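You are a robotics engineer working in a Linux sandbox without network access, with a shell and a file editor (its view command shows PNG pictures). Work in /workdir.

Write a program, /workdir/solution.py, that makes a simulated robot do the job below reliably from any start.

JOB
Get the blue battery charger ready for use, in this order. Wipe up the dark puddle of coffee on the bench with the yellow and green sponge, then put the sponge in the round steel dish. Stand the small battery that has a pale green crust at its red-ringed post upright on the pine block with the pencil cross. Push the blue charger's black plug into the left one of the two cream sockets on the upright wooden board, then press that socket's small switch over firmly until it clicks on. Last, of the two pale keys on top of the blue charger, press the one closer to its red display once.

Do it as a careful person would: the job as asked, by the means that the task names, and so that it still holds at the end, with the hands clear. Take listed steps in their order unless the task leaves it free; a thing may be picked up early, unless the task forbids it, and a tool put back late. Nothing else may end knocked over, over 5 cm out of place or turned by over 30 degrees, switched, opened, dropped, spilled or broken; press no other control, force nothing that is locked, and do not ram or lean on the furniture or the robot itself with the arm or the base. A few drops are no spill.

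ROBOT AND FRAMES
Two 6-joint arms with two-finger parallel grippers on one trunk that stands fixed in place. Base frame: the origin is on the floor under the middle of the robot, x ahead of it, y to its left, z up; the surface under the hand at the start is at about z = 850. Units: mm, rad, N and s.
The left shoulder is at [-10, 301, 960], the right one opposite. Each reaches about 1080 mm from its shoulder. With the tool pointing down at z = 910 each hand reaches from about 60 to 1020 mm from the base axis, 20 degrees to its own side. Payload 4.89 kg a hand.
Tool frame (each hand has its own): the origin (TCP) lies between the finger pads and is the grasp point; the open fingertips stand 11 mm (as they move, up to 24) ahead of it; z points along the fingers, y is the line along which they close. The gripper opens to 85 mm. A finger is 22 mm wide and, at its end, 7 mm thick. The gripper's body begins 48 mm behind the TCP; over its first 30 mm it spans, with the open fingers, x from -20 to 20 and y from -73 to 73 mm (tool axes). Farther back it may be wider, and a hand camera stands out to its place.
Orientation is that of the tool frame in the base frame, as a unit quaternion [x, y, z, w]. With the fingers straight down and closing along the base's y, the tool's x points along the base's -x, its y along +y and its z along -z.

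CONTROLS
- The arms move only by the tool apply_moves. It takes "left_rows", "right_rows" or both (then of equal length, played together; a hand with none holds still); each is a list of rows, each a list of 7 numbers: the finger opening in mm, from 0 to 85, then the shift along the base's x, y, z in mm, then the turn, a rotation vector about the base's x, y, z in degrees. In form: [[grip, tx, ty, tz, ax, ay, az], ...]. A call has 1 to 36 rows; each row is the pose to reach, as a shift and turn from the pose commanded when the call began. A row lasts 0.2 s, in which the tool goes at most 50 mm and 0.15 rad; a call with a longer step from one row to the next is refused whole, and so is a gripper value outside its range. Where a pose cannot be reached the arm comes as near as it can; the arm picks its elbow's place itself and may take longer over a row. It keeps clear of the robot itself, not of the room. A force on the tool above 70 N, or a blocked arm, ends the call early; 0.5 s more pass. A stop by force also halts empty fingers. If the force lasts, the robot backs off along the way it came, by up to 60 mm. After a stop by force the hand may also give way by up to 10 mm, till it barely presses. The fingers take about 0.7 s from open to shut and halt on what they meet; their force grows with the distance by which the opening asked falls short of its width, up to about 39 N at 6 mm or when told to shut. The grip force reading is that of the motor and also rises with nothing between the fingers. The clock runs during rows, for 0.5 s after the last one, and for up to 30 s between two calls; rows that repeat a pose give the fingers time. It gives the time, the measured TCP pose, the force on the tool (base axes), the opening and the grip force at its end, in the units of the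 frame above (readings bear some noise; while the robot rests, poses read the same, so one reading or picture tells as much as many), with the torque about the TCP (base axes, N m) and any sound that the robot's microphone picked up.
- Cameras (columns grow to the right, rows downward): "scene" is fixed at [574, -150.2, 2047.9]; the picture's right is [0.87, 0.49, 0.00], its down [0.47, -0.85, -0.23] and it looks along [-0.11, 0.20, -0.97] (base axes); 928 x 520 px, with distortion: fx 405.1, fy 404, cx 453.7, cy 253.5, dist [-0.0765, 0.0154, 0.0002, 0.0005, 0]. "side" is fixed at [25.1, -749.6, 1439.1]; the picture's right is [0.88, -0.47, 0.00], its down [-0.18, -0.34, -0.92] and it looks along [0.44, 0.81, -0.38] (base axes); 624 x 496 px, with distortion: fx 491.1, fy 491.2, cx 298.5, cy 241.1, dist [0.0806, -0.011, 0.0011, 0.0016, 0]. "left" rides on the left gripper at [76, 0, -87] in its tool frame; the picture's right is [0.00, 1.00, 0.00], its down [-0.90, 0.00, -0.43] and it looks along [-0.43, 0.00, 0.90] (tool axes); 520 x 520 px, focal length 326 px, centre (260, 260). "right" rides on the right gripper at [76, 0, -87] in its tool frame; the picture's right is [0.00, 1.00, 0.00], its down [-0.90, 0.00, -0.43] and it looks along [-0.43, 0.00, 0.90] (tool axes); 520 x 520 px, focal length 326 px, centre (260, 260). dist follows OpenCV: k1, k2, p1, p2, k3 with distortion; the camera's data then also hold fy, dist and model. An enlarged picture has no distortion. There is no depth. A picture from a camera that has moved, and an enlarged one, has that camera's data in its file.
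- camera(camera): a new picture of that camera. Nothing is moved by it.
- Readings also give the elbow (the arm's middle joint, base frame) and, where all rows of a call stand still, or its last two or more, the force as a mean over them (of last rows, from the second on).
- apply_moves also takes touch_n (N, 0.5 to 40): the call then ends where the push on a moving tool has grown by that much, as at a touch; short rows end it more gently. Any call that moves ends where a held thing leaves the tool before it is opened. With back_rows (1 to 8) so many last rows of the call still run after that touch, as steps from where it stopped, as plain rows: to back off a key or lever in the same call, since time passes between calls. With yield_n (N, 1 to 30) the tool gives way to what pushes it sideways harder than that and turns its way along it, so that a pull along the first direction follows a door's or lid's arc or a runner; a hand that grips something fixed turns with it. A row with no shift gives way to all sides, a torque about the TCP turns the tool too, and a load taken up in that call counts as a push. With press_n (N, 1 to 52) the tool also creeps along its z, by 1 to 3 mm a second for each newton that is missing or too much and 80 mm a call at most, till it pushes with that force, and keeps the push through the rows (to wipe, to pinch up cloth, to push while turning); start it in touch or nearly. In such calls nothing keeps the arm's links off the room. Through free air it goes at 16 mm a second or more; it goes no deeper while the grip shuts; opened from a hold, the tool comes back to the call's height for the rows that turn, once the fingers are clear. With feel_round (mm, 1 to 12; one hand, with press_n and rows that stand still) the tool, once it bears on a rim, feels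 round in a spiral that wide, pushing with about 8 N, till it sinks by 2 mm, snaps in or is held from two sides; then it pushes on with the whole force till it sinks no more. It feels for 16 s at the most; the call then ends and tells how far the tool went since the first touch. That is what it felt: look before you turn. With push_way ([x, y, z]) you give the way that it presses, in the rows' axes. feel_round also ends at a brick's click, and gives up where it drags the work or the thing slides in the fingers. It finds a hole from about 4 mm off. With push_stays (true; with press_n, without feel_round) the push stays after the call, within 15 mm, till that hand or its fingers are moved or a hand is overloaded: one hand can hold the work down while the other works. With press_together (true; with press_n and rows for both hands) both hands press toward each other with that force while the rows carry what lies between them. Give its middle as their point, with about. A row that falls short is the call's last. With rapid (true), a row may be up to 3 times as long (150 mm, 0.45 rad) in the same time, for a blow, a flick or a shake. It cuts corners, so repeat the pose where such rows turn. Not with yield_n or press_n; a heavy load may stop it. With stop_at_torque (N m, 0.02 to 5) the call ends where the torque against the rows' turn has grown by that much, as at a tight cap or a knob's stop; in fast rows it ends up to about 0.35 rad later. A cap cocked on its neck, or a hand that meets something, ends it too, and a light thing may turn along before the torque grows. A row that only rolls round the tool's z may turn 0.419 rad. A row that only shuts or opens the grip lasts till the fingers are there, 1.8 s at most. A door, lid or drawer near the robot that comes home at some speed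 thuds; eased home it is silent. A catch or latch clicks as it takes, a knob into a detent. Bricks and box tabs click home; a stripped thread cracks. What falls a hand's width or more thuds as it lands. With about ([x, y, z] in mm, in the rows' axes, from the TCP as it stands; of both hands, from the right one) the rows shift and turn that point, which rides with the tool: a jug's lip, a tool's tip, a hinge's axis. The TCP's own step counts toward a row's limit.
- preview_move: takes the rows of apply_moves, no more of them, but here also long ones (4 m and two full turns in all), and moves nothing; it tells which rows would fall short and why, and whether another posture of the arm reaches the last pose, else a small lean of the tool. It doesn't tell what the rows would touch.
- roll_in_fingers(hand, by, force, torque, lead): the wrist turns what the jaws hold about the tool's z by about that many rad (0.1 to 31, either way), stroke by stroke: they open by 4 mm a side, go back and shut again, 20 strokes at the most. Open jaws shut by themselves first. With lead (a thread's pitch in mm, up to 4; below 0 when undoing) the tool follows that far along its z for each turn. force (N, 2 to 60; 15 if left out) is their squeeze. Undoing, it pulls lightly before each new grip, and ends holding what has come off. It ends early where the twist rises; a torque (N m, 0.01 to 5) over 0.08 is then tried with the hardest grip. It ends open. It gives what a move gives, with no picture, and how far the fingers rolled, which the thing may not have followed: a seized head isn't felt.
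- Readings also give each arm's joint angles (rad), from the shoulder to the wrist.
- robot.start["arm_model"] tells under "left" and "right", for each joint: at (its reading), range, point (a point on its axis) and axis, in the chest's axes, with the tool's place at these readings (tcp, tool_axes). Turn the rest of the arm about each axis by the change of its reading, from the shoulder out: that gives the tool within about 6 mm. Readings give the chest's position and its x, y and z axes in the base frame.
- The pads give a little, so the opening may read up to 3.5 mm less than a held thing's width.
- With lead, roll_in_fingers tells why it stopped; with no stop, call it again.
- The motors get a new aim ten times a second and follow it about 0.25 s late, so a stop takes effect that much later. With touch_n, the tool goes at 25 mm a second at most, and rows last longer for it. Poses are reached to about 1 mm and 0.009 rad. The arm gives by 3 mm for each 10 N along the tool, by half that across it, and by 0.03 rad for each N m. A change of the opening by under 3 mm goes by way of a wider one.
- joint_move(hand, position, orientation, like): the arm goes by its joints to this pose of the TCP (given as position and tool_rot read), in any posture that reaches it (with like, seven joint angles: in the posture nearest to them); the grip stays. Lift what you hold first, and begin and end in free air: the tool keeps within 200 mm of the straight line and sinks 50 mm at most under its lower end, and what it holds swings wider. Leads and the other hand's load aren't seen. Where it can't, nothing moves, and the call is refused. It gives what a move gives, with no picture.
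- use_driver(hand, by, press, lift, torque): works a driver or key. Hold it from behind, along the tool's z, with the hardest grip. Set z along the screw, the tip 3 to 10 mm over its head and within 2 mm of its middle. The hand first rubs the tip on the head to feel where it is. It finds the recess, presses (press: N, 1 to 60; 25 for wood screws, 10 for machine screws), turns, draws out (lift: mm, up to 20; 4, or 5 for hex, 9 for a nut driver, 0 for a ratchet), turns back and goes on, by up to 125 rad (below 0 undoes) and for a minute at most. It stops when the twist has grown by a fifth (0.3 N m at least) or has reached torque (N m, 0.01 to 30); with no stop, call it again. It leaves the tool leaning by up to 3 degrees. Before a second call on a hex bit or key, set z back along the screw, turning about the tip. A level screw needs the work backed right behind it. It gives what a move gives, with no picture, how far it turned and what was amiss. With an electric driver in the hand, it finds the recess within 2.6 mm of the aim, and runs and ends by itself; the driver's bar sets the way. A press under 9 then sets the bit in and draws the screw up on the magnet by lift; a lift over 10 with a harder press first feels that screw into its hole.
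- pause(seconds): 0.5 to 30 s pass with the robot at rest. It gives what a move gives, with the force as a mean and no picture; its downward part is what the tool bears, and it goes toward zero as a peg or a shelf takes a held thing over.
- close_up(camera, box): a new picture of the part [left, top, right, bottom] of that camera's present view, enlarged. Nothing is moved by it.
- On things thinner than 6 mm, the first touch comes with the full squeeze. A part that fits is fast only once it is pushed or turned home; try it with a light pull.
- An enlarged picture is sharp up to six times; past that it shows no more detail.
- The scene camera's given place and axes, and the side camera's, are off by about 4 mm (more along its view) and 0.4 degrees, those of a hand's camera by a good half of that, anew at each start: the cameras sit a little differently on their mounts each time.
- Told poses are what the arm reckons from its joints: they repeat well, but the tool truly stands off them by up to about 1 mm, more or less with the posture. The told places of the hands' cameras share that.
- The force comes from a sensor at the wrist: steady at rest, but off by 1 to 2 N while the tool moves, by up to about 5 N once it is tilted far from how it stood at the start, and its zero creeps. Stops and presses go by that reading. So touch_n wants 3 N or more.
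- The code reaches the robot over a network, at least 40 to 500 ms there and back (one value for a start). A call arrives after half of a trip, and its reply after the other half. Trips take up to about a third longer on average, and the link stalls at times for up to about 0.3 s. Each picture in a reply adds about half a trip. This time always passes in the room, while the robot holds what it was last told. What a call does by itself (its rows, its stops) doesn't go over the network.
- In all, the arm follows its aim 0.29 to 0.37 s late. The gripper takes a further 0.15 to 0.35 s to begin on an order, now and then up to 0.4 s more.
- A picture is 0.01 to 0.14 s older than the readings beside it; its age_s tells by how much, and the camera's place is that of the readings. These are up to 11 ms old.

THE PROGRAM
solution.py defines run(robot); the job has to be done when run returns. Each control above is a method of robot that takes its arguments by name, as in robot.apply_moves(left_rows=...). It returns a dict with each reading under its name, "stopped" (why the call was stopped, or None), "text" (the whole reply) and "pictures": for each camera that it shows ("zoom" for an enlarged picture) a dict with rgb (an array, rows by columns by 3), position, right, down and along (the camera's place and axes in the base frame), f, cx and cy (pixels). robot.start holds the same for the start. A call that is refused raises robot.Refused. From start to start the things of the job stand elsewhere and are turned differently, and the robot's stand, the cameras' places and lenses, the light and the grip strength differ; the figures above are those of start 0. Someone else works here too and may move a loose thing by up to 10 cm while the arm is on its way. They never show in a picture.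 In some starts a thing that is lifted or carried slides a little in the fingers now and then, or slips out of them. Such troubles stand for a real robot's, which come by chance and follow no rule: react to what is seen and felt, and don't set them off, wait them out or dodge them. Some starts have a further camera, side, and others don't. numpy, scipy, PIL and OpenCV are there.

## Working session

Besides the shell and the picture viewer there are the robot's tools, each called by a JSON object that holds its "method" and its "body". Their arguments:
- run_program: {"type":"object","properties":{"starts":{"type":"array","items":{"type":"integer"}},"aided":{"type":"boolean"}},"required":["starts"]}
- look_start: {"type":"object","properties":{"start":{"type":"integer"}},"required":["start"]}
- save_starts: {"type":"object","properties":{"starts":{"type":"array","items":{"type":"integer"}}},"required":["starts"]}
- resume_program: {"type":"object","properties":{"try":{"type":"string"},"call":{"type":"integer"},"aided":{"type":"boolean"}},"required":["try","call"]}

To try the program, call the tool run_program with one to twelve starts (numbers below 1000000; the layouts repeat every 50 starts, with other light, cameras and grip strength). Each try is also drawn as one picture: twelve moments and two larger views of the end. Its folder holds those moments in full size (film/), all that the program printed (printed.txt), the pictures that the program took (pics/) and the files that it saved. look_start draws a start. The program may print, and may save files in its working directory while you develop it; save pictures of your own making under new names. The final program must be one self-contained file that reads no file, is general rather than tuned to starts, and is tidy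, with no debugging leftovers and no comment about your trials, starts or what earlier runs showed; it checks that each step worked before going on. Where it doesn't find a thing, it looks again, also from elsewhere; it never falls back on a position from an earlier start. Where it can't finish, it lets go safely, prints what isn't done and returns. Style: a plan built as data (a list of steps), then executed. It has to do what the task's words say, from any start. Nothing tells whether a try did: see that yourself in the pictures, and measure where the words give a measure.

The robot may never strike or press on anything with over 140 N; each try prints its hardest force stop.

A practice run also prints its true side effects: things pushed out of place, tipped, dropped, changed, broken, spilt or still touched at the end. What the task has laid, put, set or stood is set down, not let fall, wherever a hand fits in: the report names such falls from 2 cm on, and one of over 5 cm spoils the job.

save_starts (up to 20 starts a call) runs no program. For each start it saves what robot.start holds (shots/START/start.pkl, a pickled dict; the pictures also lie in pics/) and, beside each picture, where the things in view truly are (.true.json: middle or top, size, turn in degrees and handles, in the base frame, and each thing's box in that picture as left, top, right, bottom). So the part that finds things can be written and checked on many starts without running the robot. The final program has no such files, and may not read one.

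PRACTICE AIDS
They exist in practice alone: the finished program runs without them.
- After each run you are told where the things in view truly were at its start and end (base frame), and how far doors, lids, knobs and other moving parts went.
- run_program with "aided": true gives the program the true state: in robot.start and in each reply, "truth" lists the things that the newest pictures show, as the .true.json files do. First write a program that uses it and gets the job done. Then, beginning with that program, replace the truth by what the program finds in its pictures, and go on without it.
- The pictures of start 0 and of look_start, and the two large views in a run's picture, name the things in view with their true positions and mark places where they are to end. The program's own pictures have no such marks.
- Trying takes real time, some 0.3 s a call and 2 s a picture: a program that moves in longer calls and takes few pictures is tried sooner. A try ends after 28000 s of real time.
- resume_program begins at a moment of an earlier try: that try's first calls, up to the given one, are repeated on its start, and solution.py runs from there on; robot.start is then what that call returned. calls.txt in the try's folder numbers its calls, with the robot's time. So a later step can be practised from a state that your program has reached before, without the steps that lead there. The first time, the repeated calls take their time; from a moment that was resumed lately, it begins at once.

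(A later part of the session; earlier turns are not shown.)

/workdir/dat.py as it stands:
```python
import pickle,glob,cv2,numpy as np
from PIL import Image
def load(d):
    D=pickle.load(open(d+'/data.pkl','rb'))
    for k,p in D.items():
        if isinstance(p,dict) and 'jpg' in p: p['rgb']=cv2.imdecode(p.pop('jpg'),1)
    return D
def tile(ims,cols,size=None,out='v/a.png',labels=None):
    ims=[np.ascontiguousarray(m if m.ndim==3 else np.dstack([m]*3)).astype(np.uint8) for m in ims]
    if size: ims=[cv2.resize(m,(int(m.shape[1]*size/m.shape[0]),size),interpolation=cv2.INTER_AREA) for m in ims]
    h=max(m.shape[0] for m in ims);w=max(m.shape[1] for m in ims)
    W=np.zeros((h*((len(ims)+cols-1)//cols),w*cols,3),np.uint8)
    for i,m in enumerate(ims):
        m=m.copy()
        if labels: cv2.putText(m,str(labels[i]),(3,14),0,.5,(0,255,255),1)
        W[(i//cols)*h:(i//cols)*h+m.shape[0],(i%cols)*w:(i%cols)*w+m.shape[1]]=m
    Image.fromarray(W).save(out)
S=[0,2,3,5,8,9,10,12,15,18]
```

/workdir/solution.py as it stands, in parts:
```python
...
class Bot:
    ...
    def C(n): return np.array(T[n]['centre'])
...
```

View /workdir/v/a.png

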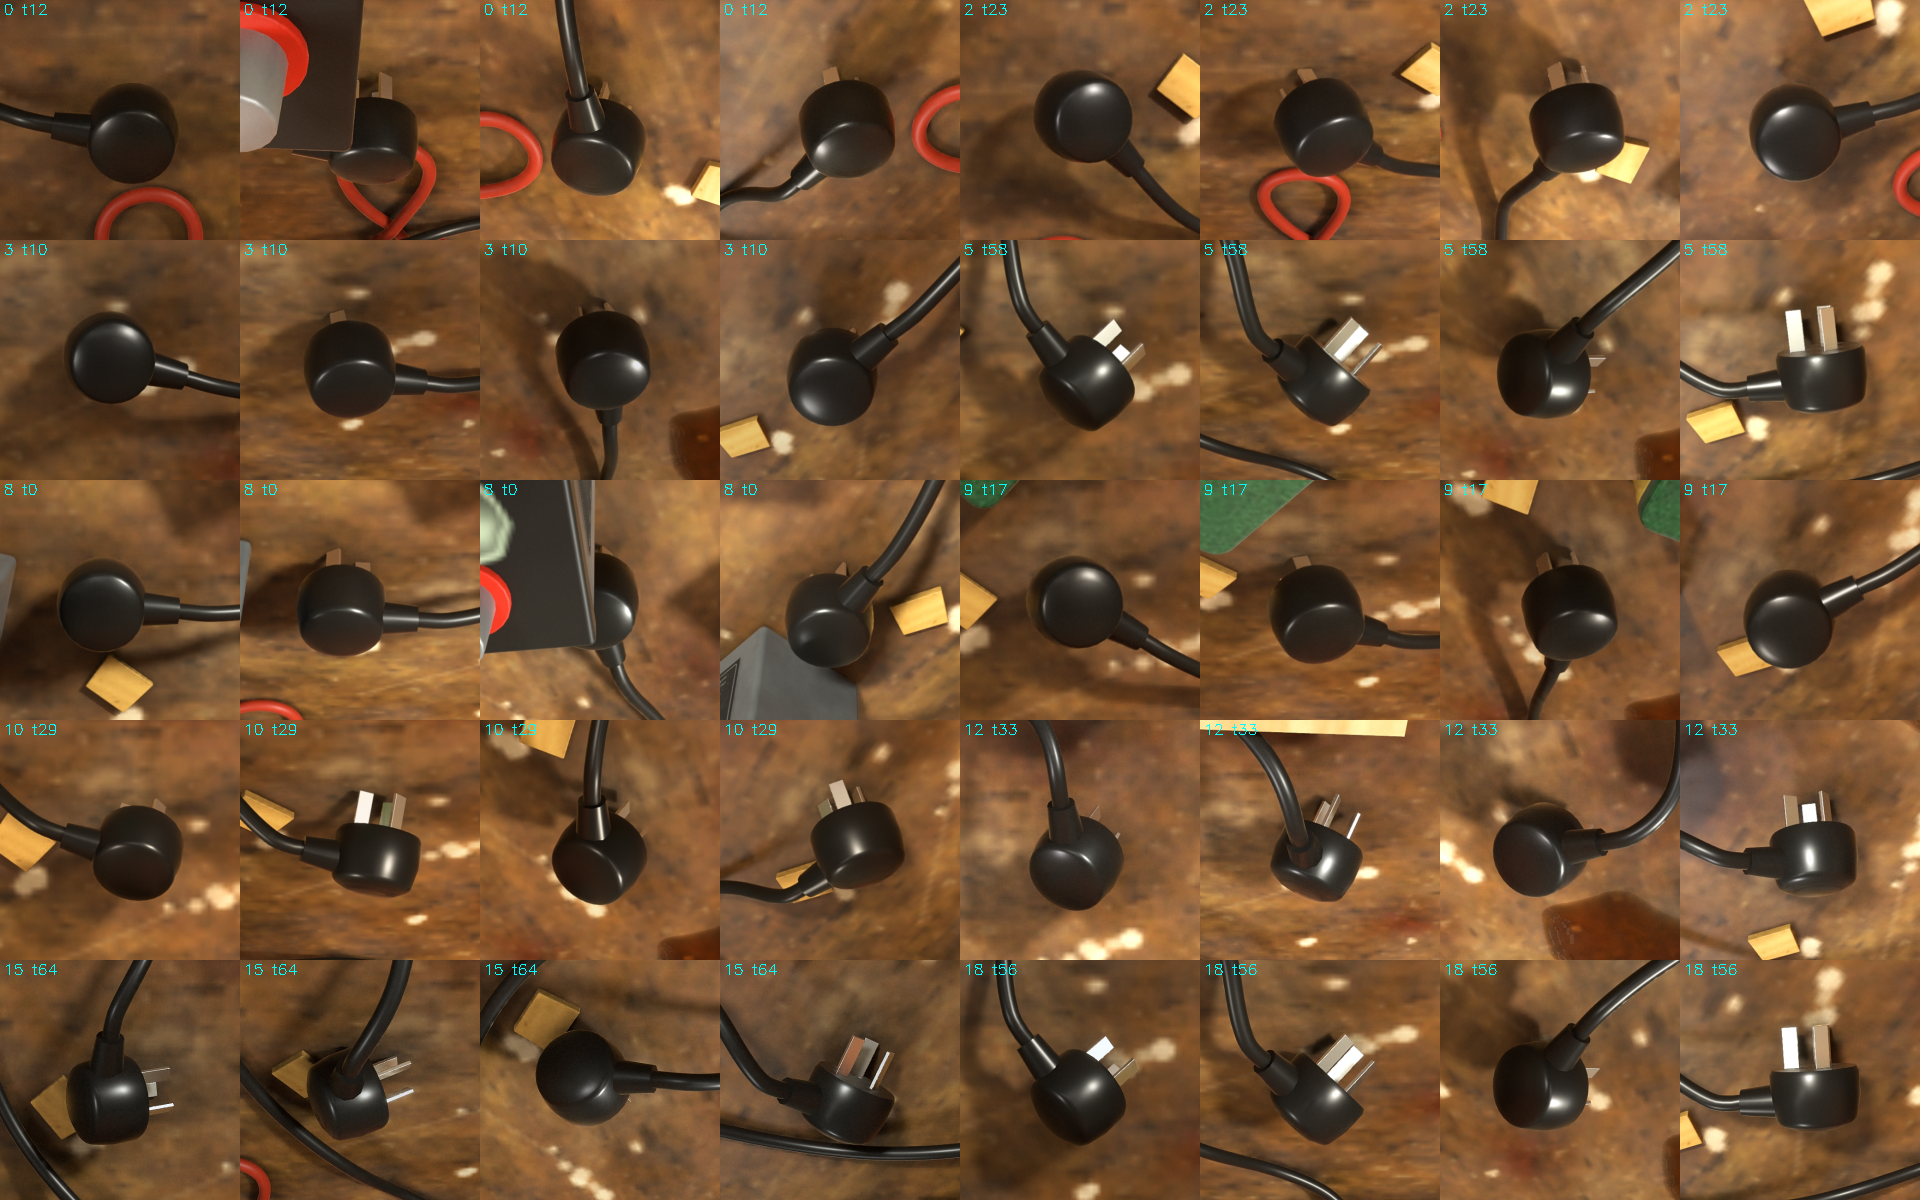

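```bash
cd /workdir; python3 -c "
from dat import *
ims=[];L=[]
for s in [3,9,12,15]:
    D=load(f'runs/003_start{s}')
    for n in ['sl','sr','puddle','dish','battery','block']: ims.append(D[n]['rgb']); L.append(f'{s} {n}')
tile(ims,6,330,labels=L)
"
```

```text
(no output)
```

View /workdir/v/a.png

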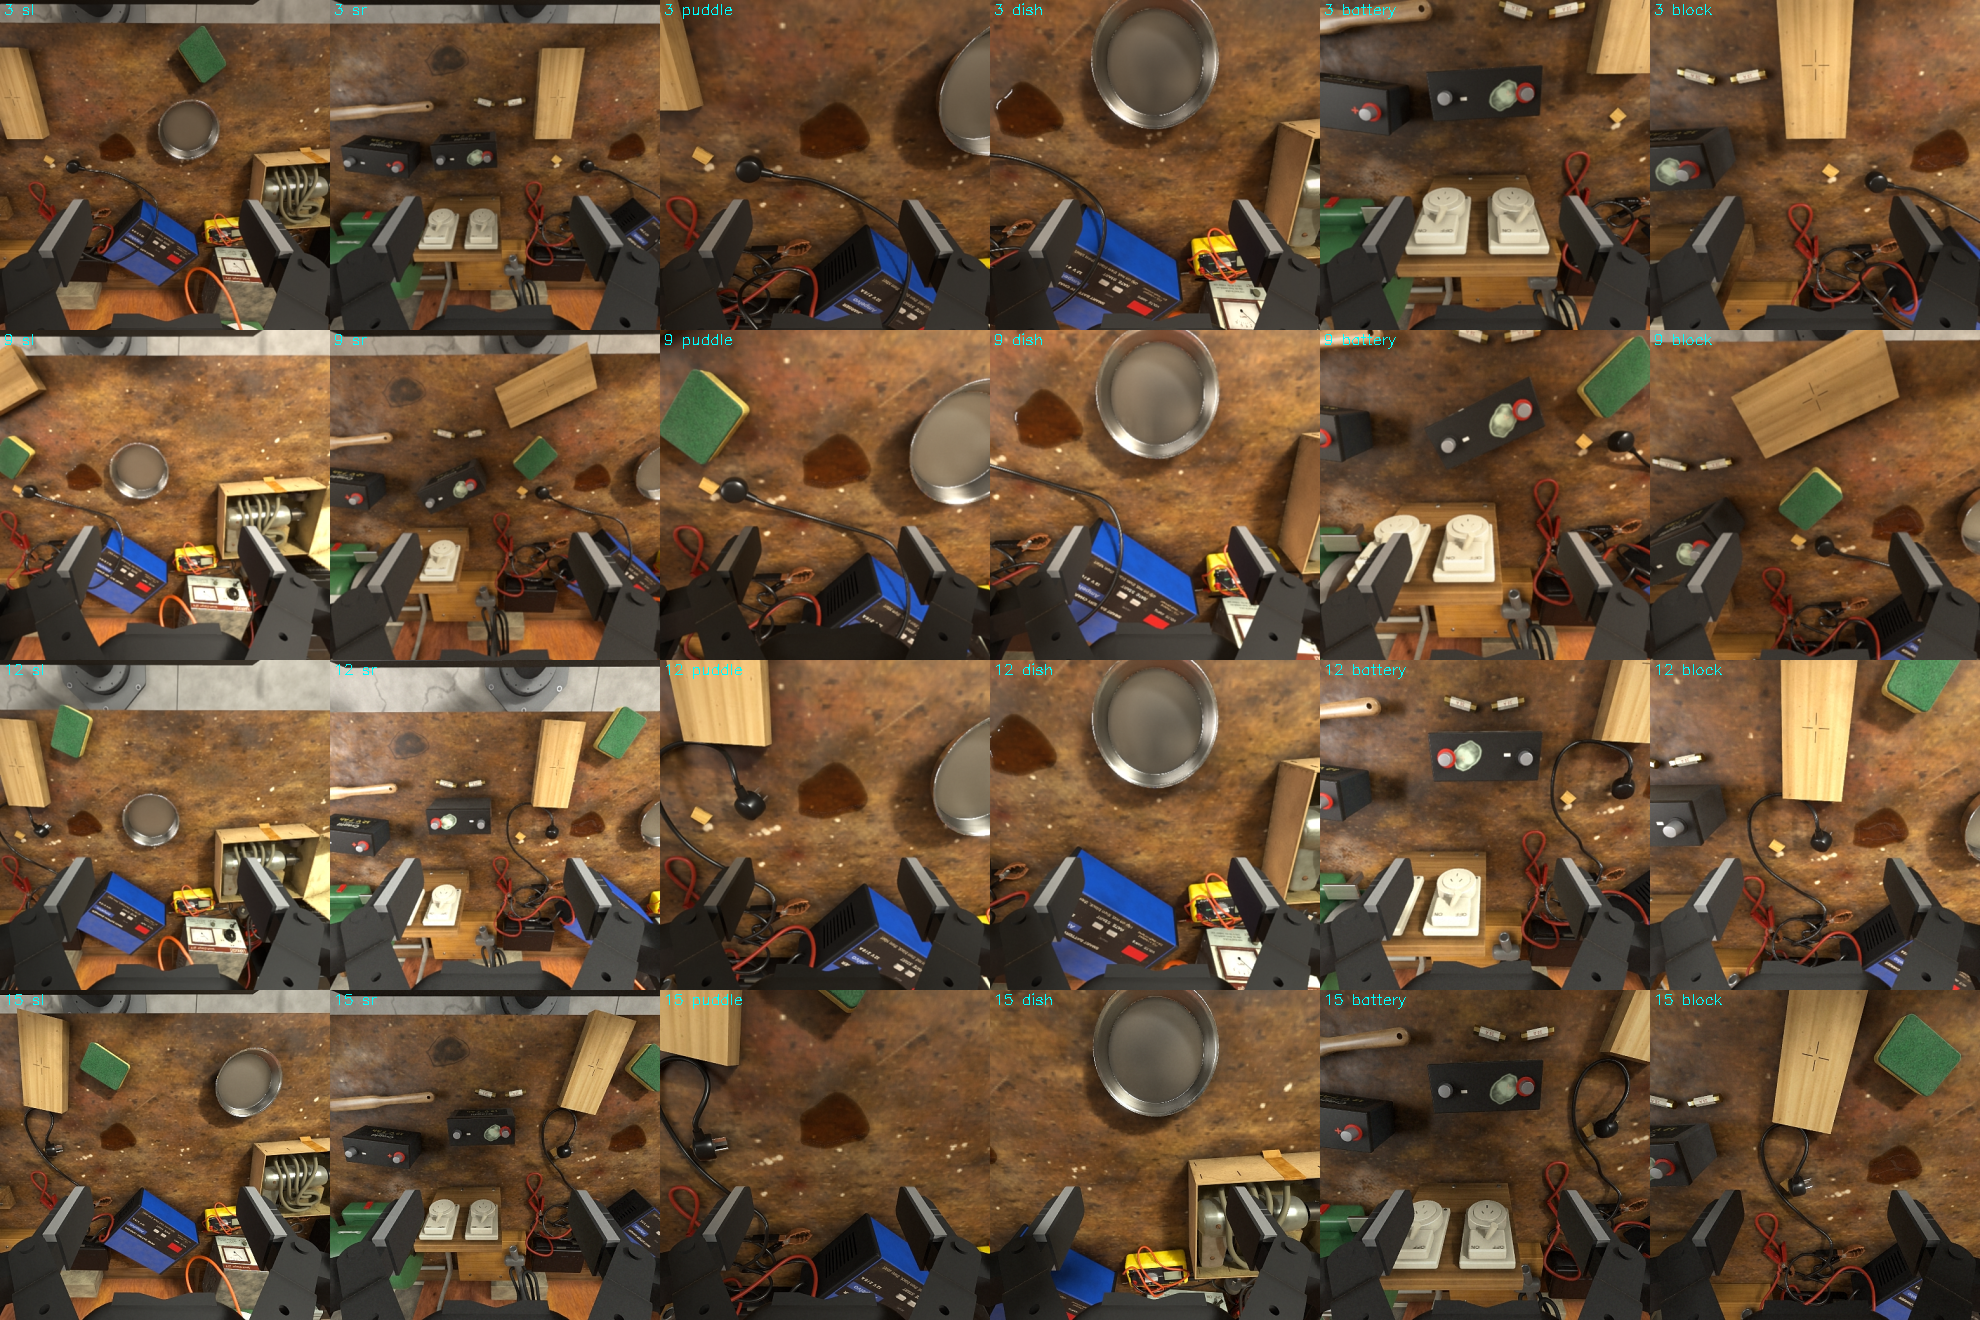

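```bash
cd /workdir; mkdir -p src
cat > src/a_core.py <<'E'
import math

import cv2
import numpy as np
from scipy import ndimage
from scipy.optimize import least_squares
from scipy.spatial.transform import Rotation

HANDS = ("left", "right")
UP = np.array([0.0, 0.0, 1.0])
DOWN = np.diag([-1.0, 1.0, -1.0])            # tool with its fingers straight down
CAMERA_AT = np.array([76.0, 0.0, -87.0])     # hand camera, tool frame
CAMERA_AXES = np.array([[0.0, 1.0, 0.0], [-0.9027, 0.0, -0.4302], [-0.4302, 0.0, 0.9027]])
CAMERA_F, CAMERA_PX = 325.8, 520
OPEN = 85.0


class Trouble(Exception):
    """A step did not work out and should be tried afresh."""


# ---------------------------------------------------------------- geometry

def vec(*values):
    return np.array(values, float)


def unit(v):
    return v / max(np.linalg.norm(v), 1e-9)


def turn(axis, degrees):
    """Rotation matrix about "x", "y" or "z"."""
    c, s = math.cos(math.radians(degrees)), math.sin(math.radians(degrees))
    return np.array({"x": [[1, 0, 0], [0, c, -s], [0, s, c]],
                     "y": [[c, 0, s], [0, 1, 0], [-s, 0, c]],
                     "z": [[c, -s, 0], [s, c, 0], [0, 0, 1]]}[axis], float)


def wrap(degrees, period=360.0):
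    return (degrees + period / 2) % period - period / 2


def heading(v):
    return math.degrees(math.atan2(v[1], v[0]))


def angle_between(a, b):
    return math.degrees(math.acos(np.clip(unit(a) @ unit(b), -1, 1)))


class Pose:
    """A frame: origin p (mm) and axes R."""

    def __init__(self, p=(0, 0, 0), R=None):
        self.p = np.array(p, float)
        self.R = np.eye(3) if R is None else np.array(R, float)

    def __matmul__(self, other):
        return Pose(self.p + self.R @ other.p, self.R @ other.R)

    def __call__(self, points):
        return np.asarray(points, float) @ self.R.T + self.p

    def inv(self):
        return Pose(-self.R.T @ self.p, self.R.T)

    def shifted(self, by):
        return Pose(self.p + by, self.R)

    def backed(self, mm):
        """The pose drawn back along its own z."""
        return self.shifted(-mm * self.R[:, 2])

    def nudged(self, delta):
        """The pose shifted (mm) and turned (rad) about its origin, in outer axes."""
        return Pose(self.p + delta[:3], Rotation.from_rotvec(delta[3:6]).as_matrix() @ self.R)

    def angle_to(self, other):
        return math.degrees(math.acos(np.clip((np.trace(self.R.T @ other.R) - 1) / 2, -1, 1)))


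def tip_reach(opening):
    """How far the fingertips stand ahead of the TCP at an opening."""
    return float(np.interp(opening, [0, 20, 40, 60, 75, 85], [24.0, 23.8, 22.2, 18.8, 14.7, 11.0]))


# ---------------------------------------------------------------- the arms

class Arm:
    """Closed-form kinematics of one arm in its elbow-up posture."""

    def __init__(self, start, hand):
        model = start["arm_model"][hand]
        point = np.array(model["point"]) + start["chest position"]
        tcp = np.array(model["tcp"]) + start["chest position"]
        across = np.array(model["axis"][1])
        self.side = 1.0 if hand == "right" else -1.0
        self.base = point[0]
        self.limits = np.degrees(np.delete(model["range"], 2, axis=0))
        self.upper = np.linalg.norm(np.cross(point[3] - point[1], across))
        self.fore = np.linalg.norm(np.cross(point[4] - point[3], across))
        self.offset = (point[5] - point[0]) @ across
        self.wrist = (tcp - point[5]) @ (-self.side * np.array(model["axis"][5]))
        self.hand = (tcp - point[5]) @ np.array(model["tool_axes"])[2]

    def solve(self, pose):
        """Joint angles (degrees) and joint places for a tool pose; None if out of reach."""
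        hub = pose.p - self.hand * pose.R[:, 2]
        radial = np.hypot(*(hub - self.base)[:2])
        if radial < abs(self.offset) + 20:
            return None
        swing = heading(hub - self.base) - math.degrees(math.asin(self.offset / radial))
        plane = turn("z", swing)
        m = plane.T @ pose.R @ DOWN
        pitch = math.degrees(math.atan2(m[0, 2], m[2, 2]))
        roll = -math.degrees(math.asin(np.clip(m[1, 2], -1, 1)))
        twist = math.degrees(math.atan2(m[1, 0], m[1, 1]))
        bend = hub - self.wrist * (plane @ turn("y", pitch))[:, 0]
        ahead, _, above = plane.T @ (bend - self.base)
        span = math.hypot(ahead, above)
        cosine = (span ** 2 - self.upper ** 2 - self.fore ** 2) / (2 * self.upper * self.fore)
        if abs(cosine) > 1:
            return None
        elbow = math.acos(cosine)
        lift = math.atan2(ahead, above) - math.atan2(self.fore * math.sin(elbow), self.upper + self.fore * cosine)
        joints = vec(self.side * swing, math.degrees(lift), math.degrees(elbow), math.degrees(lift + elbow) - pitch,
                     90 - self.side * roll, -self.side * twist)
        knee = self.base + plane @ vec(self.upper * math.sin(lift), 0, self.upper * math.cos(lift))
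        return {"joints": joints, "yaw": swing + twist, "elbow": knee, "hub": hub, "bend": bend,
                "forearm_end": bend - self.offset * plane[:, 1], "inward": self.side * plane[:, 1]}

    def reaches(self, pose, margin=4.0):
        """The solution if the pose is comfortably within the joints' ranges."""
        s = self.solve(pose)
        if s is None or abs(s["joints"][4] - 90) > 68 or s["joints"][2] < 15:
            return None
        inside = (s["joints"] > self.limits[:, 0] + margin) & (s["joints"] < self.limits[:, 1] - margin)
        return s if inside.all() else None

    def between(self, a, b):
        """Function from 0..1 to the poses of a straight move that turns the way the wrist allows."""
        parts = []
        for pose in (a, b):
            m = pose.R @ DOWN
            yaw = math.degrees(math.atan2(m[1, 0] - m[0, 1], m[0, 0] + m[1, 1]))
            s = self.solve(pose)
            if s is not None:
                yaw = s["yaw"] + wrap(yaw - s["yaw"])
            parts.append(np.r_[pose.p, yaw, Rotation.from_matrix(m @ turn("z", -yaw)).as_rotvec()])
        if a.angle_to(b) < 8:
            parts[1][3] = parts[0][3] + wrap(parts[1][3] - parts[0][3])

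        def at(t):
            x = parts[0] + t * (parts[1] - parts[0])
            return Pose(x[:3], Rotation.from_rotvec(x[4:]).as_matrix() @ turn("z", x[3]) @ DOWN)
        return at


class Rig:
    """The robot's controls, with the latest readings."""

    def __init__(self, robot):
        self.robot = robot
        self.now = robot.start
        self.arms = {hand: Arm(robot.start, hand) for hand in HANDS}
        self.grip = {hand: OPEN for hand in HANDS}

    def call(self, name, **arguments):
        reply = getattr(self.robot, name)(**arguments)
        if "left_position" in reply:
            self.now = reply
        return reply

    def pose(self, hand):
        return Pose(self.now[hand + "_position"], Rotation.from_quat(self.now[hand + "_tool_rot"]).as_matrix())

    def opening(self, hand):
        return self.now[hand + "_opening"]

    def force(self, hand):
        return np.array(self.now[hand + "_contact_force"], float)

    def rows(self, hand, poses):
        here = self.pose(hand)
        return [[float(self.grip[hand]), *map(float, pose.p - here.p),
                 *map(float, Rotation.from_matrix(pose.R @ here.R.T).as_rotvec(degrees=True))] for pose in poses]

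    def steps(self, hand, targets, mm, degrees):
        """Poses, one for each row, along straight moves through the targets."""
        poses, here = [], self.pose(hand)
        for target in targets:
            at = self.arms[hand].between(here, target)
            swept = sum(at(t / 8).angle_to(at((t + 1) / 8)) for t in range(8))
            count = max(1, math.ceil(np.linalg.norm(target.p - here.p) / mm), math.ceil(swept / degrees))
            marks = np.arange(1, count + 1) / count
            if count > 2:
                marks = np.r_[0.4 / count, marks[:-1], 1 - 0.3 / count, 1]
            poses += [at(t) for t in marks]
            here = target
        return poses

    def play(self, hand, poses, **options):
        """Plays the poses as rows; returns why that was stopped, or None."""
        for first in range(0, len(poses), 36):
            stopped = self.call("apply_moves", **{hand + "_rows": self.rows(hand, poses[first:first + 36])}, **options)["stopped"]
            if stopped:
                return stopped
        return None

    def move(self, hand, *targets, mm=40.0, degrees=7.0):
        """A move through free air."""
        stopped = self.play(hand, self.steps(hand, targets, mm, degrees) + [targets[-1]])
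        if stopped:
            raise Trouble(f"the {hand} hand was stopped on its way: {stopped}")
        if np.linalg.norm(self.pose(hand).p - targets[-1].p) > 12 or self.pose(hand).angle_to(targets[-1]) > 4:
            raise Trouble(f"the {hand} hand fell short of its aim")

    def feel(self, hand, target, newtons, mm=4.0):
        """A slow move that ends at a touch; tells whether there was one."""
        return self.play(hand, self.steps(hand, [target], mm, 2.0), touch_n=newtons) is not None

    def set_grip(self, hand, opening):
        self.grip[hand] = float(np.clip(opening, 0, OPEN))
        self.play(hand, [self.pose(hand)] * 3)
        return self.opening(hand)
E
cat > t_kin.py <<'E'
exec(open('src/a_core.py').read())
import pickle
for s in (0,3,16):
    st=pickle.load(open(f'shots/{s}/start.pkl','rb'))
    for h in HANDS:
        a=Arm(st,h); P=Pose(st[h+'_position'],Rotation.from_quat(st[h+'_tool_rot']).as_matrix())
        r=a.solve(P); print(h,np.radians(r['joints']).round(3),st[h+'_joint angles'],round(a.upper),round(a.fore),round(a.offset),round(a.wrist),round(a.hand))
a=Arm(st,'right'); print(np.radians(a.solve(Pose([492.6,-299.9,1071.2],Rotation.from_quat([0.001,0.906,-0.005,0.423]).as_matrix()))['joints']).round(3),[-0.047,-0.379,2.501,2.997,1.545,-0.033])
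from dat import *
D=load('runs/003_start3')
for n in('puddle','charger','socket_far','plugwide'): Image.fromarray(D[n]['rgb']).save(f'v/{n}.png')
E
python3 t_kin.py
```

```text
left [ 0.531 -0.063  1.363  1.299  1.57   0.531] [0.532, -0.063, 0.0, 1.363, 1.3, 1.571, 0.532] 425 392 -134 100 242
right [ 0.288 -0.243  1.229  0.986  1.569  0.288] [0.288, -0.243, 0.0, 1.227, 0.984, 1.569, 0.288] 425 392 134 100 242
left [ 0.047 -0.089  1.384  1.3    1.571  0.049] [0.047, -0.089, 0.0, 1.386, 1.3, 1.571, 0.049] 425 392 -134 100 242
right [ 0.457 -0.127  1.323  1.195  1.571  0.457] [0.457, -0.126, 0.0, 1.321, 1.196, 1.571, 0.457] 425 392 134 100 242
left [-0.095 -0.1    1.395  1.295  1.571 -0.095] [-0.096, -0.101, 0.0, 1.398, 1.297, 1.571, -0.096] 425 392 -134 100 242
right [ 0.302 -0.073  1.372  1.301  1.569  0.302] [0.302, -0.073, 0.0, 1.372, 1.3, 1.569, 0.302] 425 392 134 100 242
[-0.047 -0.38   2.5    2.993  1.545 -0.033] [-0.047, -0.379, 2.501, 2.997, 1.545, -0.033]
```

```bash
cd /workdir; cat > src/b_view.py <<'E'


# ---------------------------------------------------------------- pictures

class View:
    """A picture together with its camera."""

    FINGERS = np.array([[0, 428], [22, 408], [38, 400], [62, 352], [88, 314], [140, 314], [141, 398], [104, 474],
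                        [160, 488], [360, 488], [416, 474], [379, 398], [380, 314], [432, 314], [458, 352],
                        [482, 400], [498, 408], [520, 428], [520, 520], [0, 520]], float)

    def __init__(self, picture, on_hand=False):
        self.rgb = picture["rgb"]
        self.at = np.array(picture["position"], float)
        self.axes = np.array([picture["right"], picture["down"], picture["along"]], float)
        self.f = vec(picture["f"], picture.get("fy") or picture["f"])
        self.centre = vec(picture["cx"], picture["cy"]) - 0.5
        self.dist = np.array(picture["dist"] if picture.get("dist") is not None else [0.0] * 5, float)
        self.clear = np.ones(self.rgb.shape[:2], np.uint8)
        if on_hand:
            outline = (self.FINGERS - CAMERA_PX / 2) / CAMERA_F * self.f + self.centre
            cv2.fillPoly(self.clear, [np.round(outline).astype(np.int32)], 0)

    def project(self, points):
        local = (np.asarray(points, float) - self.at) @ self.axes.T
        xy = local[..., :2] / np.maximum(local[..., 2:], 1.0)
        if self.dist.any():
            r2 = np.minimum((xy ** 2).sum(-1, keepdims=True), 4.0)
            xy = xy * (1 + self.dist[0] * r2 + self.dist[1] * r2 ** 2)
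        return xy * self.f + self.centre

    def rays(self, pixels):
        xy = seen = (np.asarray(pixels, float) - self.centre) / self.f
        for _ in range(8 if self.dist.any() else 0):
            r2 = (xy ** 2).sum(-1, keepdims=True)
            xy = seen / (1 + self.dist[0] * r2 + self.dist[1] * r2 ** 2)
        rays = xy @ self.axes[:2] + self.axes[2]
        return rays / np.linalg.norm(rays, axis=-1, keepdims=True)

    def on_plane(self, pixels, point, normal=UP):
        rays = self.rays(pixels)
        return self.at + rays * (((point - self.at) @ normal) / (rays @ normal))[..., None]

    def scale(self, point):
        """Pixels per mm at a point."""
        return self.f[0] / max((point - self.at) @ self.axes[2], 1.0)

    def sees(self, points):
        return sample(self.clear, self.project(points), cv2.INTER_NEAREST) > 0


def sample(image, pixels, method=cv2.INTER_LINEAR):
    """The image's values at an array of (column, row) places; zero outside."""
    flat = np.asarray(pixels, np.float32).reshape(-1, 2)
    width = 1024
    padded = np.zeros((-(-len(flat) // width) * width, 2), np.float32)
    padded[:len(flat)] = np.clip(flat, -1e4, 1e4)
    values = cv2.remap(image, padded.reshape(-1, width, 2), None, method)
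    return values.reshape((-1,) + image.shape[2:])[:len(flat)].reshape(np.shape(pixels)[:-1] + image.shape[2:])


class Chart:
    """What a view shows on a plane, to scale: rows run along the frame's x, columns along its y."""

    def __init__(self, view, frame, half, mm):
        self.frame, self.mm = frame, mm
        self.half = np.broadcast_to(np.array(half, float), 2)
        shape = (2 * self.half / mm).astype(int) + 1
        self.points = self.place(np.stack(np.meshgrid(np.arange(shape[1]), np.arange(shape[0])), -1))
        pixels = view.project(self.points)
        blur = 0.4 * mm * view.scale(frame.p)
        source = cv2.GaussianBlur(view.rgb, (0, 0), blur) if blur > 0.5 else view.rgb
        self.rgb = sample(source, pixels).astype(np.float32)
        self.seen = ndimage.binary_erosion(sample(view.clear, pixels, cv2.INTER_NEAREST) > 0, border_value=1)

    def place(self, pixels):
        xy = np.asarray(pixels, float)[..., ::-1] * self.mm - self.half
        return self.frame(np.concatenate([xy, np.zeros_like(xy[..., :1])], -1))

    def pixel(self, points):
        return ((self.frame.inv()(points)[..., :2] + self.half) / self.mm)[..., ::-1]


def camera_pose(target, azimuth, slant, distance):
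    """Tool pose whose camera looks at the target, heading along azimuth, slant degrees off straight down."""
    R = turn("z", azimuth) @ turn("y", 25.5 - slant) @ DOWN
    return Pose(target - R @ (CAMERA_AT + distance * CAMERA_AXES[2]), R)


def picture(rig, camera):
    return View(rig.call("camera", camera=camera)["pictures"][camera], camera in HANDS)


def close_picture(rig, hand, point, radius):
    """An enlarged picture of what lies within a radius of a point."""
    local = CAMERA_AXES @ (rig.pose(hand).inv()(point) - CAMERA_AT)
    side = int(np.clip(2 * CAMERA_F * radius / max(local[2], 1.0), 86, CAMERA_PX))
    corner = np.clip(CAMERA_PX / 2 + CAMERA_F * local[:2] / max(local[2], 1.0) - side / 2, 0, CAMERA_PX - side)
    left, top = int(corner[0]), int(corner[1])
    return View(rig.call("close_up", camera=hand, box=[left, top, left + side, top + side])["pictures"]["zoom"], True)
E
cat > t1.py <<'E'
exec(open('src/a_core.py').read()+open('src/b_view.py').read())
from dat import *
ims=[]
for s in (3,9,12,0):
    D=load(f'runs/003_start{s}'); so=np.array(D['truth']['inner bench outlet']['centre'])
    v=View(D['puddle'],True)
    c=Chart(v,Pose([so[0]-160,so[1]+385,850]),100,0.5); im=c.rgb.copy()
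    im[::40]=im[::40]*.5+60; im[:,::40]=im[:,::40]*.5+60
    ims.append(im)
for s in (3,9,12,0):
    D=load(f'runs/003_start{s}'); v=View(D['charger'],True); im=v.rgb.copy(); e=cv2.Canny(v.clear*255,50,100)>0; im[e]=(0,255,0); ims.append(im)
tile(ims,4,400)
E
python3 t1.py
```

```text
(no output)
```

View /workdir/v/a.png

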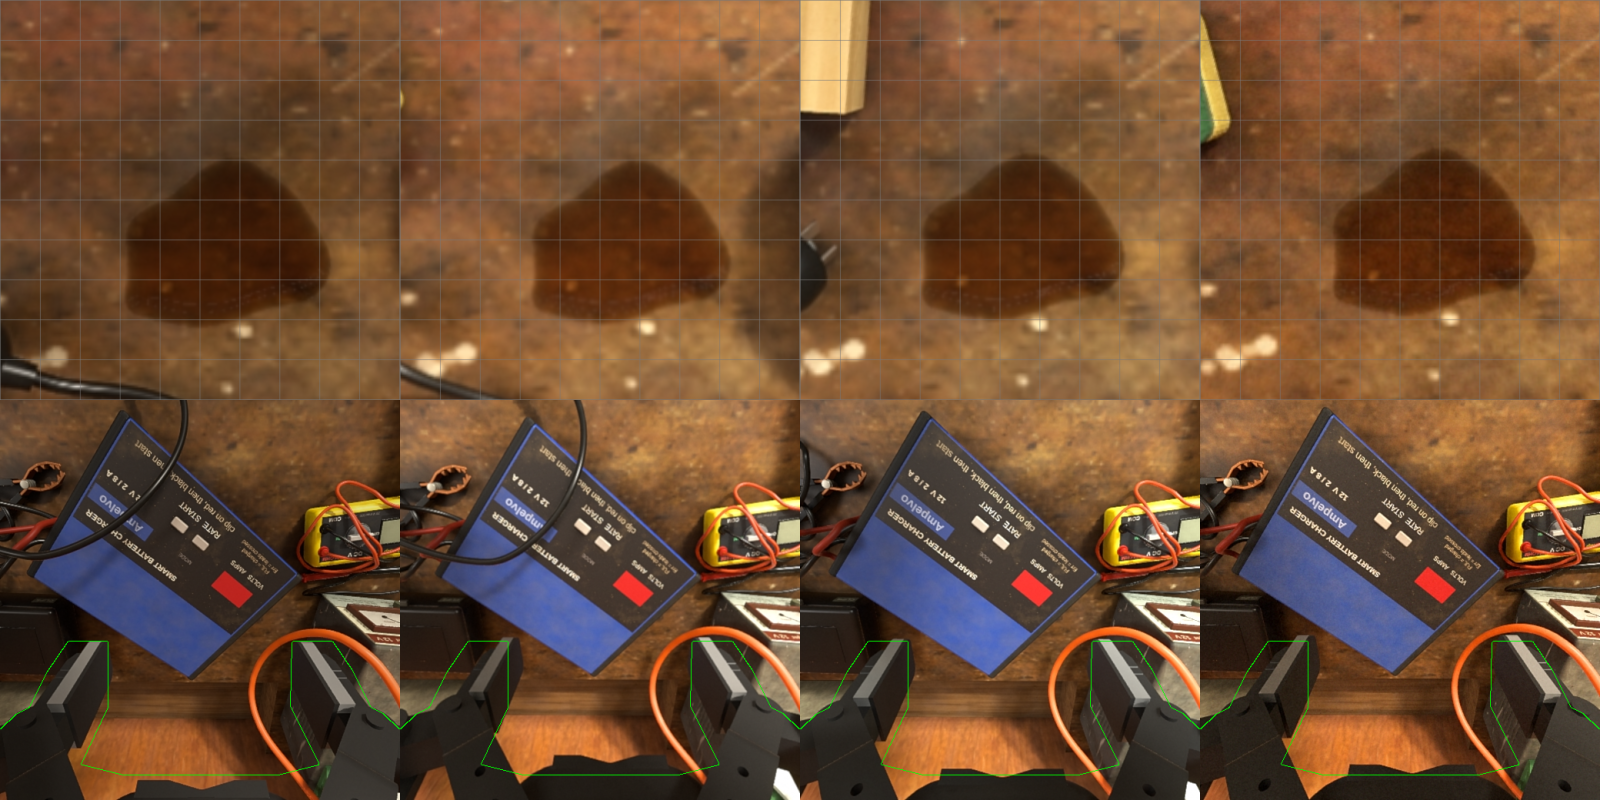

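```bash
cd /workdir; python3 - <<'E'
s=open('src/b_view.py').read()
a=s.index('    FINGERS = ');b=s.index('    def __init__(self, picture')
s=s[:a]+'''    FINGERS = np.array([[0, 400], [25, 380], [48, 335], [76, 296], [158, 296], [160, 400], [132, 456],
                        [388, 456], [360, 400], [362, 296], [444, 296], [472, 335], [495, 380], [520, 400],
                        [520, 520], [0, 520]], float)

'''+s[b:]
open('src/b_view.py','w').write(s)
E
cat > dev.py <<'E'


import pickle
REC={}
def truth(r):
    return {x['name']:x for x in r['truth']}
def rec(rig,name,cam='zoom'):
    p=dict(rig.lastpic['pictures'][cam]); p['jpg']=cv2.imencode('.png',p.pop('rgb'))[1]
    p['tool']={h:(rig.pose(h).p,rig.pose(h).R) for h in HANDS}; p['truth']=rig.lastpic.get('truth'); REC[name]=p
    pickle.dump(REC,open('data.pkl','wb'))
_call=Rig.call
def call(self,name,**k):
    r=_call(self,name,**k)
    if r.get('pictures'): self.lastpic=r
    return r
Rig.call=call
def say(rig,tag,h):
    n=rig.now; print(tag,n['t'],n[h+'_position'],'F',n[h+'_contact_force'],'T',n[h+'_wrist_torque'],'o',n[h+'_opening'],n[h+'_finger_force'],n['stopped'],{k:v for k,v in n.items() if not k.startswith(('left','right','chest')) and k not in('t','text','stopped','truth','pictures')})
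E
cat > ex3.py <<'E'
def run(robot):
    rig=Rig(robot); T=truth(robot.start); C=lambda n:np.array(T[n]['centre'])
    so=C('inner bench outlet'); pud=vec(so[0]-139,so[1]+399,850)
    rig.move('right',Pose([350,-350,1250],DOWN))
    c=np.array(T['sponge']['corners']); e=c[1]-c[0]
    if np.linalg.norm(e[:2])<75: e=c[2]-c[1]
    R=turn('z',wrap(heading(e),180))@DOWN; s=C('sponge')
    rig.move('left',Pose([s[0],s[1],1000],R)); rig.move('left',Pose([s[0],s[1],878],R),mm=20)
    rig.set_grip('left',50); say(rig,'grip50','left')
    rig.set_grip('left',44); say(rig,'grip44','left')
    rig.move('left',Pose([s[0],s[1],960],R)); say(rig,'lift','left')
    picture(rig,'left'); rec(rig,'sp_held','left')
    R=DOWN
    rig.move('left',Pose(pud+[0,50,100],R))
    rig.feel('left',Pose(pud+[0,50,15],R),4); say(rig,'touch','left')
    rig.move('right',camera_pose(pud,60,55,330))
    close_picture(rig,'right',pud+[0,0,30],110); rec(rig,'w0')
    z=rig.pose('left').p[2]
    rig.play('left',rig.steps('left',[Pose([pud[0],pud[1]-30,z],R),Pose([pud[0],pud[1]+80,z],R)],12,5),press_n=6); say(rig,'wipe','left')
    close_picture(rig,'right',pud+[0,0,30],110); rec(rig,'w1')
    rig.move('right',Pose([350,-350,1250],DOWN))
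    p=rig.pose('left').p; rig.move('left',Pose([p[0],p[1],980],R))
    d=C('steel parts dish'); rig.move('left',Pose([d[0],d[1],980],R)); picture(rig,'left'); rec(rig,'dish_held','left')
    rig.feel('left',Pose([d[0],d[1],865],R),4); say(rig,'dish','left')
    rig.set_grip('left',72); rig.move('left',Pose([d[0],d[1],1080],R)); rig.set_grip('left',85)
    picture(rig,'left'); rec(rig,'dish_done','left')
    rig.move('left',camera_pose(pud,0,10,280)); close_picture(rig,'left',pud,110); rec(rig,'w2')
    rig.move('left',Pose([380,400,1200],DOWN))
    b=C('gate battery'); R=turn('z',wrap(T['gate battery']['yaw'],180))@DOWN
    rig.move('right',Pose([b[0],b[1],1050],R)); rig.move('right',Pose([b[0],b[1],922],R),mm=20)
    rig.set_grip('right',0); say(rig,'bat','right')
    rig.move('right',Pose([b[0],b[1],985],R),mm=10); say(rig,'batlift','right'); picture(rig,'right'); rec(rig,'bat_held','right')
    k=C('marked pine block'); R=turn('z',wrap(T['marked pine block']['yaw'],180))@DOWN
    rig.move('right',Pose([k[0],k[1],985],R),mm=20,degrees=5); say(rig,'batover','right')
    rig.feel('right',Pose([k[0],k[1],945],R),12); say(rig,'batdown','right')
    rig.set_grip('right',85); say(rig,'batopen','right'); rig.move('right',Pose([k[0],k[1],1150],R))
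    for i,(az,sl) in enumerate([(0,75),(30,70),(-30,60),(0,35)]):
        rig.move('right',Pose([420,-250,1200],DOWN)); rig.move('right',camera_pose(so+[-18,0,0],az,sl,260)); close_picture(rig,'right',so+[-18,0,0],70); rec(rig,'so%d'%i)
    pl=C('blue charger plug'); ga=T['blue charger plug']['yaw']-90; g=turn('z',ga)[:,0]; pl=pl-6.5*g
    R=turn('z',ga-180)@DOWN
    rig.move('right',Pose([pl[0],pl[1],1150],R)); rig.set_grip('right',55); rig.move('right',Pose([pl[0],pl[1],895],R),mm=20)
    rig.set_grip('right',0); say(rig,'plug','right')
    P=vec(560,0,1060); rig.move('right',Pose(P,R),mm=15); say(rig,'pluglift','right')
    picture(rig,'right'); rec(rig,'own','right')
    Q=P-[0,0,22]
    rig.move('left',camera_pose(Q,-60,88,230))
    picture(rig,'left'); rec(rig,'wide0','left')
    for i,y in enumerate([-105,-60,-15,30,75]):
        rig.move('right',Pose(P,turn('z',y)@DOWN)); close_picture(rig,'left',Q,35); rec(rig,'side%d'%i); say(rig,'side','right')
    rig.move('left',camera_pose(P+[0,0,90],-60,88,380)); picture(rig,'left'); rec(rig,'wide1','left')
    rig.move('right',Pose(P,turn('z',-60)@DOWN)); picture(rig,'left'); rec(rig,'wide2','left')
    R=turn('z',90)@turn('y',-70)@DOWN
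    rig.move('right',Pose(P,turn('z',90)@DOWN)); rig.move('right',Pose(P,R)); Q=rig.pose('right')([0,0,30])
    rig.move('left',camera_pose(Q,-75,92,230)); close_picture(rig,'left',Q,35); rec(rig,'front')
E
cat src/a_core.py src/b_view.py dev.py ex3.py > solution.py
```

```text
(no output)
```

{"method": "run_program", "body": {"starts": [8], "aided": true}}

```text
start 8: the program ran to its end; ended at 159 s after 72 calls; force stops 0; side effects: none; picture: runs/004_start8/film.png
truly, at the start (base frame, mm): sponge middle [394.0, 221.0, 866.0]; steel parts dish middle [315.0, 524.0, 871.0], turned 143.0 degrees; gate battery middle [496.0, -120.0, 897.0], turned -104.0 degrees; marked pine block middle [332.0, 61.0, 867.0], turned -154.0 degrees; blue charger plug middle [498.0, 4.0, 871.0], turned 176.0 degrees; inner bench outlet middle [648.0, -200.0, 1003.0], turned -90.0 degrees; inner bench outlet switch middle [625.0, -195.0, 1033.0], turned to 0.0 degrees (shut 0.0, open 48.0); rate key middle [781.0, 324.0, 940.0], slid to -0.0 (shut 0.0, open 2.0); outer bench outlet switch middle [625.0, -295.0, 1033.0], turned to 0.0 degrees (shut 0.0, open 48.0)
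truly, at the end (base frame, mm): sponge middle [315.0, 523.0, 880.0]; steel parts dish middle [315.0, 524.0, 871.0], turned 143.0 degrees; gate battery middle [332.0, 61.0, 932.0], turned -154.0 degrees; marked pine block middle [332.0, 61.0, 867.0], turned -154.0 degrees; blue charger plug middle [485.0, 75.0, 871.0], turned 176.0 degrees; inner bench outlet middle [648.0, -200.0, 1003.0], turned -90.0 degrees; inner bench outlet switch middle [625.0, -195.0, 1033.0], turned to 0.0 degrees (shut 0.0, open 48.0); rate key middle [781.0, 324.0, 940.0], slid to -0.0 (shut 0.0, open 2.0); wood chip middle [543.0, 5.0, 852.0], turned -120.0 degrees; blue charger mains cord middle [614.0, 199.0, 887.0]; blue charger red clamp lever middle [738.0, -18.0, 859.0], turned to -0.0 degrees (shut 0.0, open 28.0); blue charger red lead middle [770.0, 16.0, 890.0]; blue charger black clamp lever middle [723.0, 90.0, 857.0], turned to -0.0 degrees (shut 0.0, open 28.0); blue charger red clamp middle [759.0, -36.0, 859.0], turned 18.0 degrees; blue charger black clamp middle [740.0, 112.0, 858.0], turned 110.0 degrees; cartridge fuse middle [384.0, -120.0, 857.0], turned -80.0 degrees
truly, parts that move: inner bench outlet switch turns from 0 (shut) to 48 (open) degrees: 0 at the start, 0 to 0 on the way, 0 at the end; rate key slides from 0 (shut) to 2 (open) mm: -0 at the start, -0 to -0 on the way, -0 at the end; outer bench outlet switch turns from 0 (shut) to 48 (open) degrees: 0 at the start, 0 to 0 on the way, 0 at the end; spray bottle trigger turns from 0 (shut) to 20 (open) degrees: -0 at the start, -0 to -0 on the way, -0 at the end; blue charger black clamp lever turns from 0 (shut) to 28 (open) degrees: -0 at the start, -0 to -0 on the way, -0 at the end; start key slides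 from 0 (shut) to 2 (open) mm: -0 at the start, -0 to -0 on the way, -0 at the end; drill trigger slides from 0 (shut) to 7 (open) mm: -0 at the start, -0 to -0 on the way, -0 at the end; drill chuck turns from 0 (shut) to 360 (open) degrees: 0 at the start, 0 to 0 on the way, 0 at the end
.03, -0.01] o 45.5 8.1 None {}
lift 13.9 [393.8, 221.6, 958.2] F [0.0, -0.2, -0.5] T [0.02, 0.01, -0.02] o 45.1 5.8 None {}
touch 21.9 [508.9, 248.6, 886.9] F [-0.7, -0.7, 2.5] T [0.06, -0.02, 0.02] o 45.5 7.0 stopped in row 20 (left hand): the force on the tool changed by as much as was asked; the commanded pose now lies on the row's line, as far along as the tool got {'stopped in row 20 (left hand)': "the force on the tool changed by as much as was asked; the commanded pose now lies on the row's line, as far along as the tool got"}
wipe 31.0 [509.2, 277.9, 881.4] F [0.1, -3.8, 5.2] T [-0.1, 0.05, 0.02] o 45.5 7.6 None {}
dish 45.8 [315.8, 524.0, 897.5] F [-0.5, -0.1, 1.7] T [-0.02, -0.03, 0.01] o 45.5 6.4 stopped in row 25 (left hand): the force on the tool changed by as much as was asked; the commanded pose now lies on the row's line, as far along as the tool got {'stopped in row 25 (left hand)': "the force on the tool changed by as much as was asked; the commanded pose now lies on the row's line, as far along as the tool got"}
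bat 67.7 [495.7, -119.7, 922.5] F [1.8, 0.8, -0.4] T [-0.26, -0.19, 0.01] o 64.4 41.5 None {}
batlift 70.4 [496.7, -120.9, 984.4] F [-0.2, -0.1, -22.8] T [0.01, -0.03, -0.01] o 64.4 40.7 None {}
batover 74.6 [331.9, 61.5, 985.3] F [-0.6, -0.8, -22.6] T [0.11, -0.1, 0.0] o 64.4 40.5 None {}
batdown 77.5 [331.8, 60.9, 958.1] F [-0.6, -0.3, -20.7] T [0.11, -0.16, 0.02] o 64.4 40.9 stopped in row 12 (right hand): the force on the tool changed by as much as was asked; the commanded pose now lies on the row's line, as far along as the tool got {'stopped in row 12 (right hand)': "the force on the tool changed by as much as was asked; the commanded pose now lies on the row's line, as far along as the tool got"}
batopen 79.3 [331.8, 60.9, 958.1] F [-0.7, 0.0, 0.0] T [-0.01, -0.1, 0.0] o 84.7 0.0 None {}
plug 117.7 [498.0, -2.0, 895.6] F [0.2, -0.2, 0.2] T [0.01, 0.02, 0.02] o 0.0 29.8 None {}
pluglift 121.5 [560.1, -0.5, 1059.1] F [0.4, -0.4, -0.5] T [0.06, 0.05, 0.0] o 0.0 29.9 None {}
side 127.2 [559.8, 0.3, 1060.0] F [0.4, -0.7, -0.6] T [0.09, 0.04, 0.0] o 0.0 30.1 None {}
side 130.2 [560.1, 0.3, 1060.4] F [0.1, 0.2, -0.1] T [-0.04, 0.0, 0.0] o 0.0 30.1 None {}
side 133.1 [560.1, 0.2, 1060.0] F [-0.4, -0.1, -0.6] T [0.01, -0.07, 0.01] o 0.0 29.8 None {}
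side 136.1 [560.3, -0.1, 1060.0] F [-0.3, -0.7, -1.0] T [0.1, -0.06, 0.0] o 0.0 30.2 None {}
side 139.0 [559.7, -0.2, 1060.2] F [0.0, -0.4, 0.1] T [0.06, -0.02, 0.0] o 0.0 30.3 None {}
```

```bash
cd /workdir; head -3 runs/004_start8/printed.txt | cut -c1-200; python3 -c "
from dat import *
D=load('runs/004_start8')
for n,p in D.items():
    t=[x for x in p['truth'] if x['name']=='blue charger plug']; print(n,t[0]['centre'] if t else '',end='; ')
N=['sp_held','w0','w1','w2','dish_held','dish_done','bat_held','wide0','wide1','wide2']
tile([D[n]['rgb'] for n in N],5,390,labels=N)
"
```

```text
grip50 10.7 [394.9, 221.0, 880.1] F [-0.5, 0.0, 3.8] T [-0.01, -0.02, 0.0] o 51.4 6.0 None {}
grip44 12.5 [395.2, 220.9, 880.1] F [-0.8, -0.1, 5.3] T [0.02, -0.03, -0.01] o 45.5 8.1 None {}
lift 13.9 [393.8, 221.6, 958.2] F [0.0, -0.2, -0.5] T [0.02, 0.01, -0.02] o 45.1 5.8 None {}
sp_held [498.0, 4.0, 871.0]; w0 [498.0, 4.0, 871.0]; w1 [486.0, 74.0, 871.0]; dish_held [485.0, 75.0, 871.0]; dish_done [485.0, 75.0, 871.0]; w2 [485.0, 75.0, 871.0]; bat_held [485.0, 75.0, 871.0]; so0 [485.0, 75.0, 871.0]; so1 [485.0, 75.0, 871.0]; so2 [485.0, 75.0, 871.0]; so3 [485.0, 75.0, 871.0]; own [485.0, 75.0, 871.0]; wide0 [485.0, 75.0, 871.0]; side0 [485.0, 75.0, 871.0]; side1 [485.0, 75.0, 871.0]; side2 [485.0, 75.0, 871.0]; side3 [485.0, 75.0, 871.0]; side4 [485.0, 75.0, 871.0]; wide1 [485.0, 75.0, 871.0]; wide2 [485.0, 75.0, 871.0]; front [485.0, 75.0, 871.0]; 
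```

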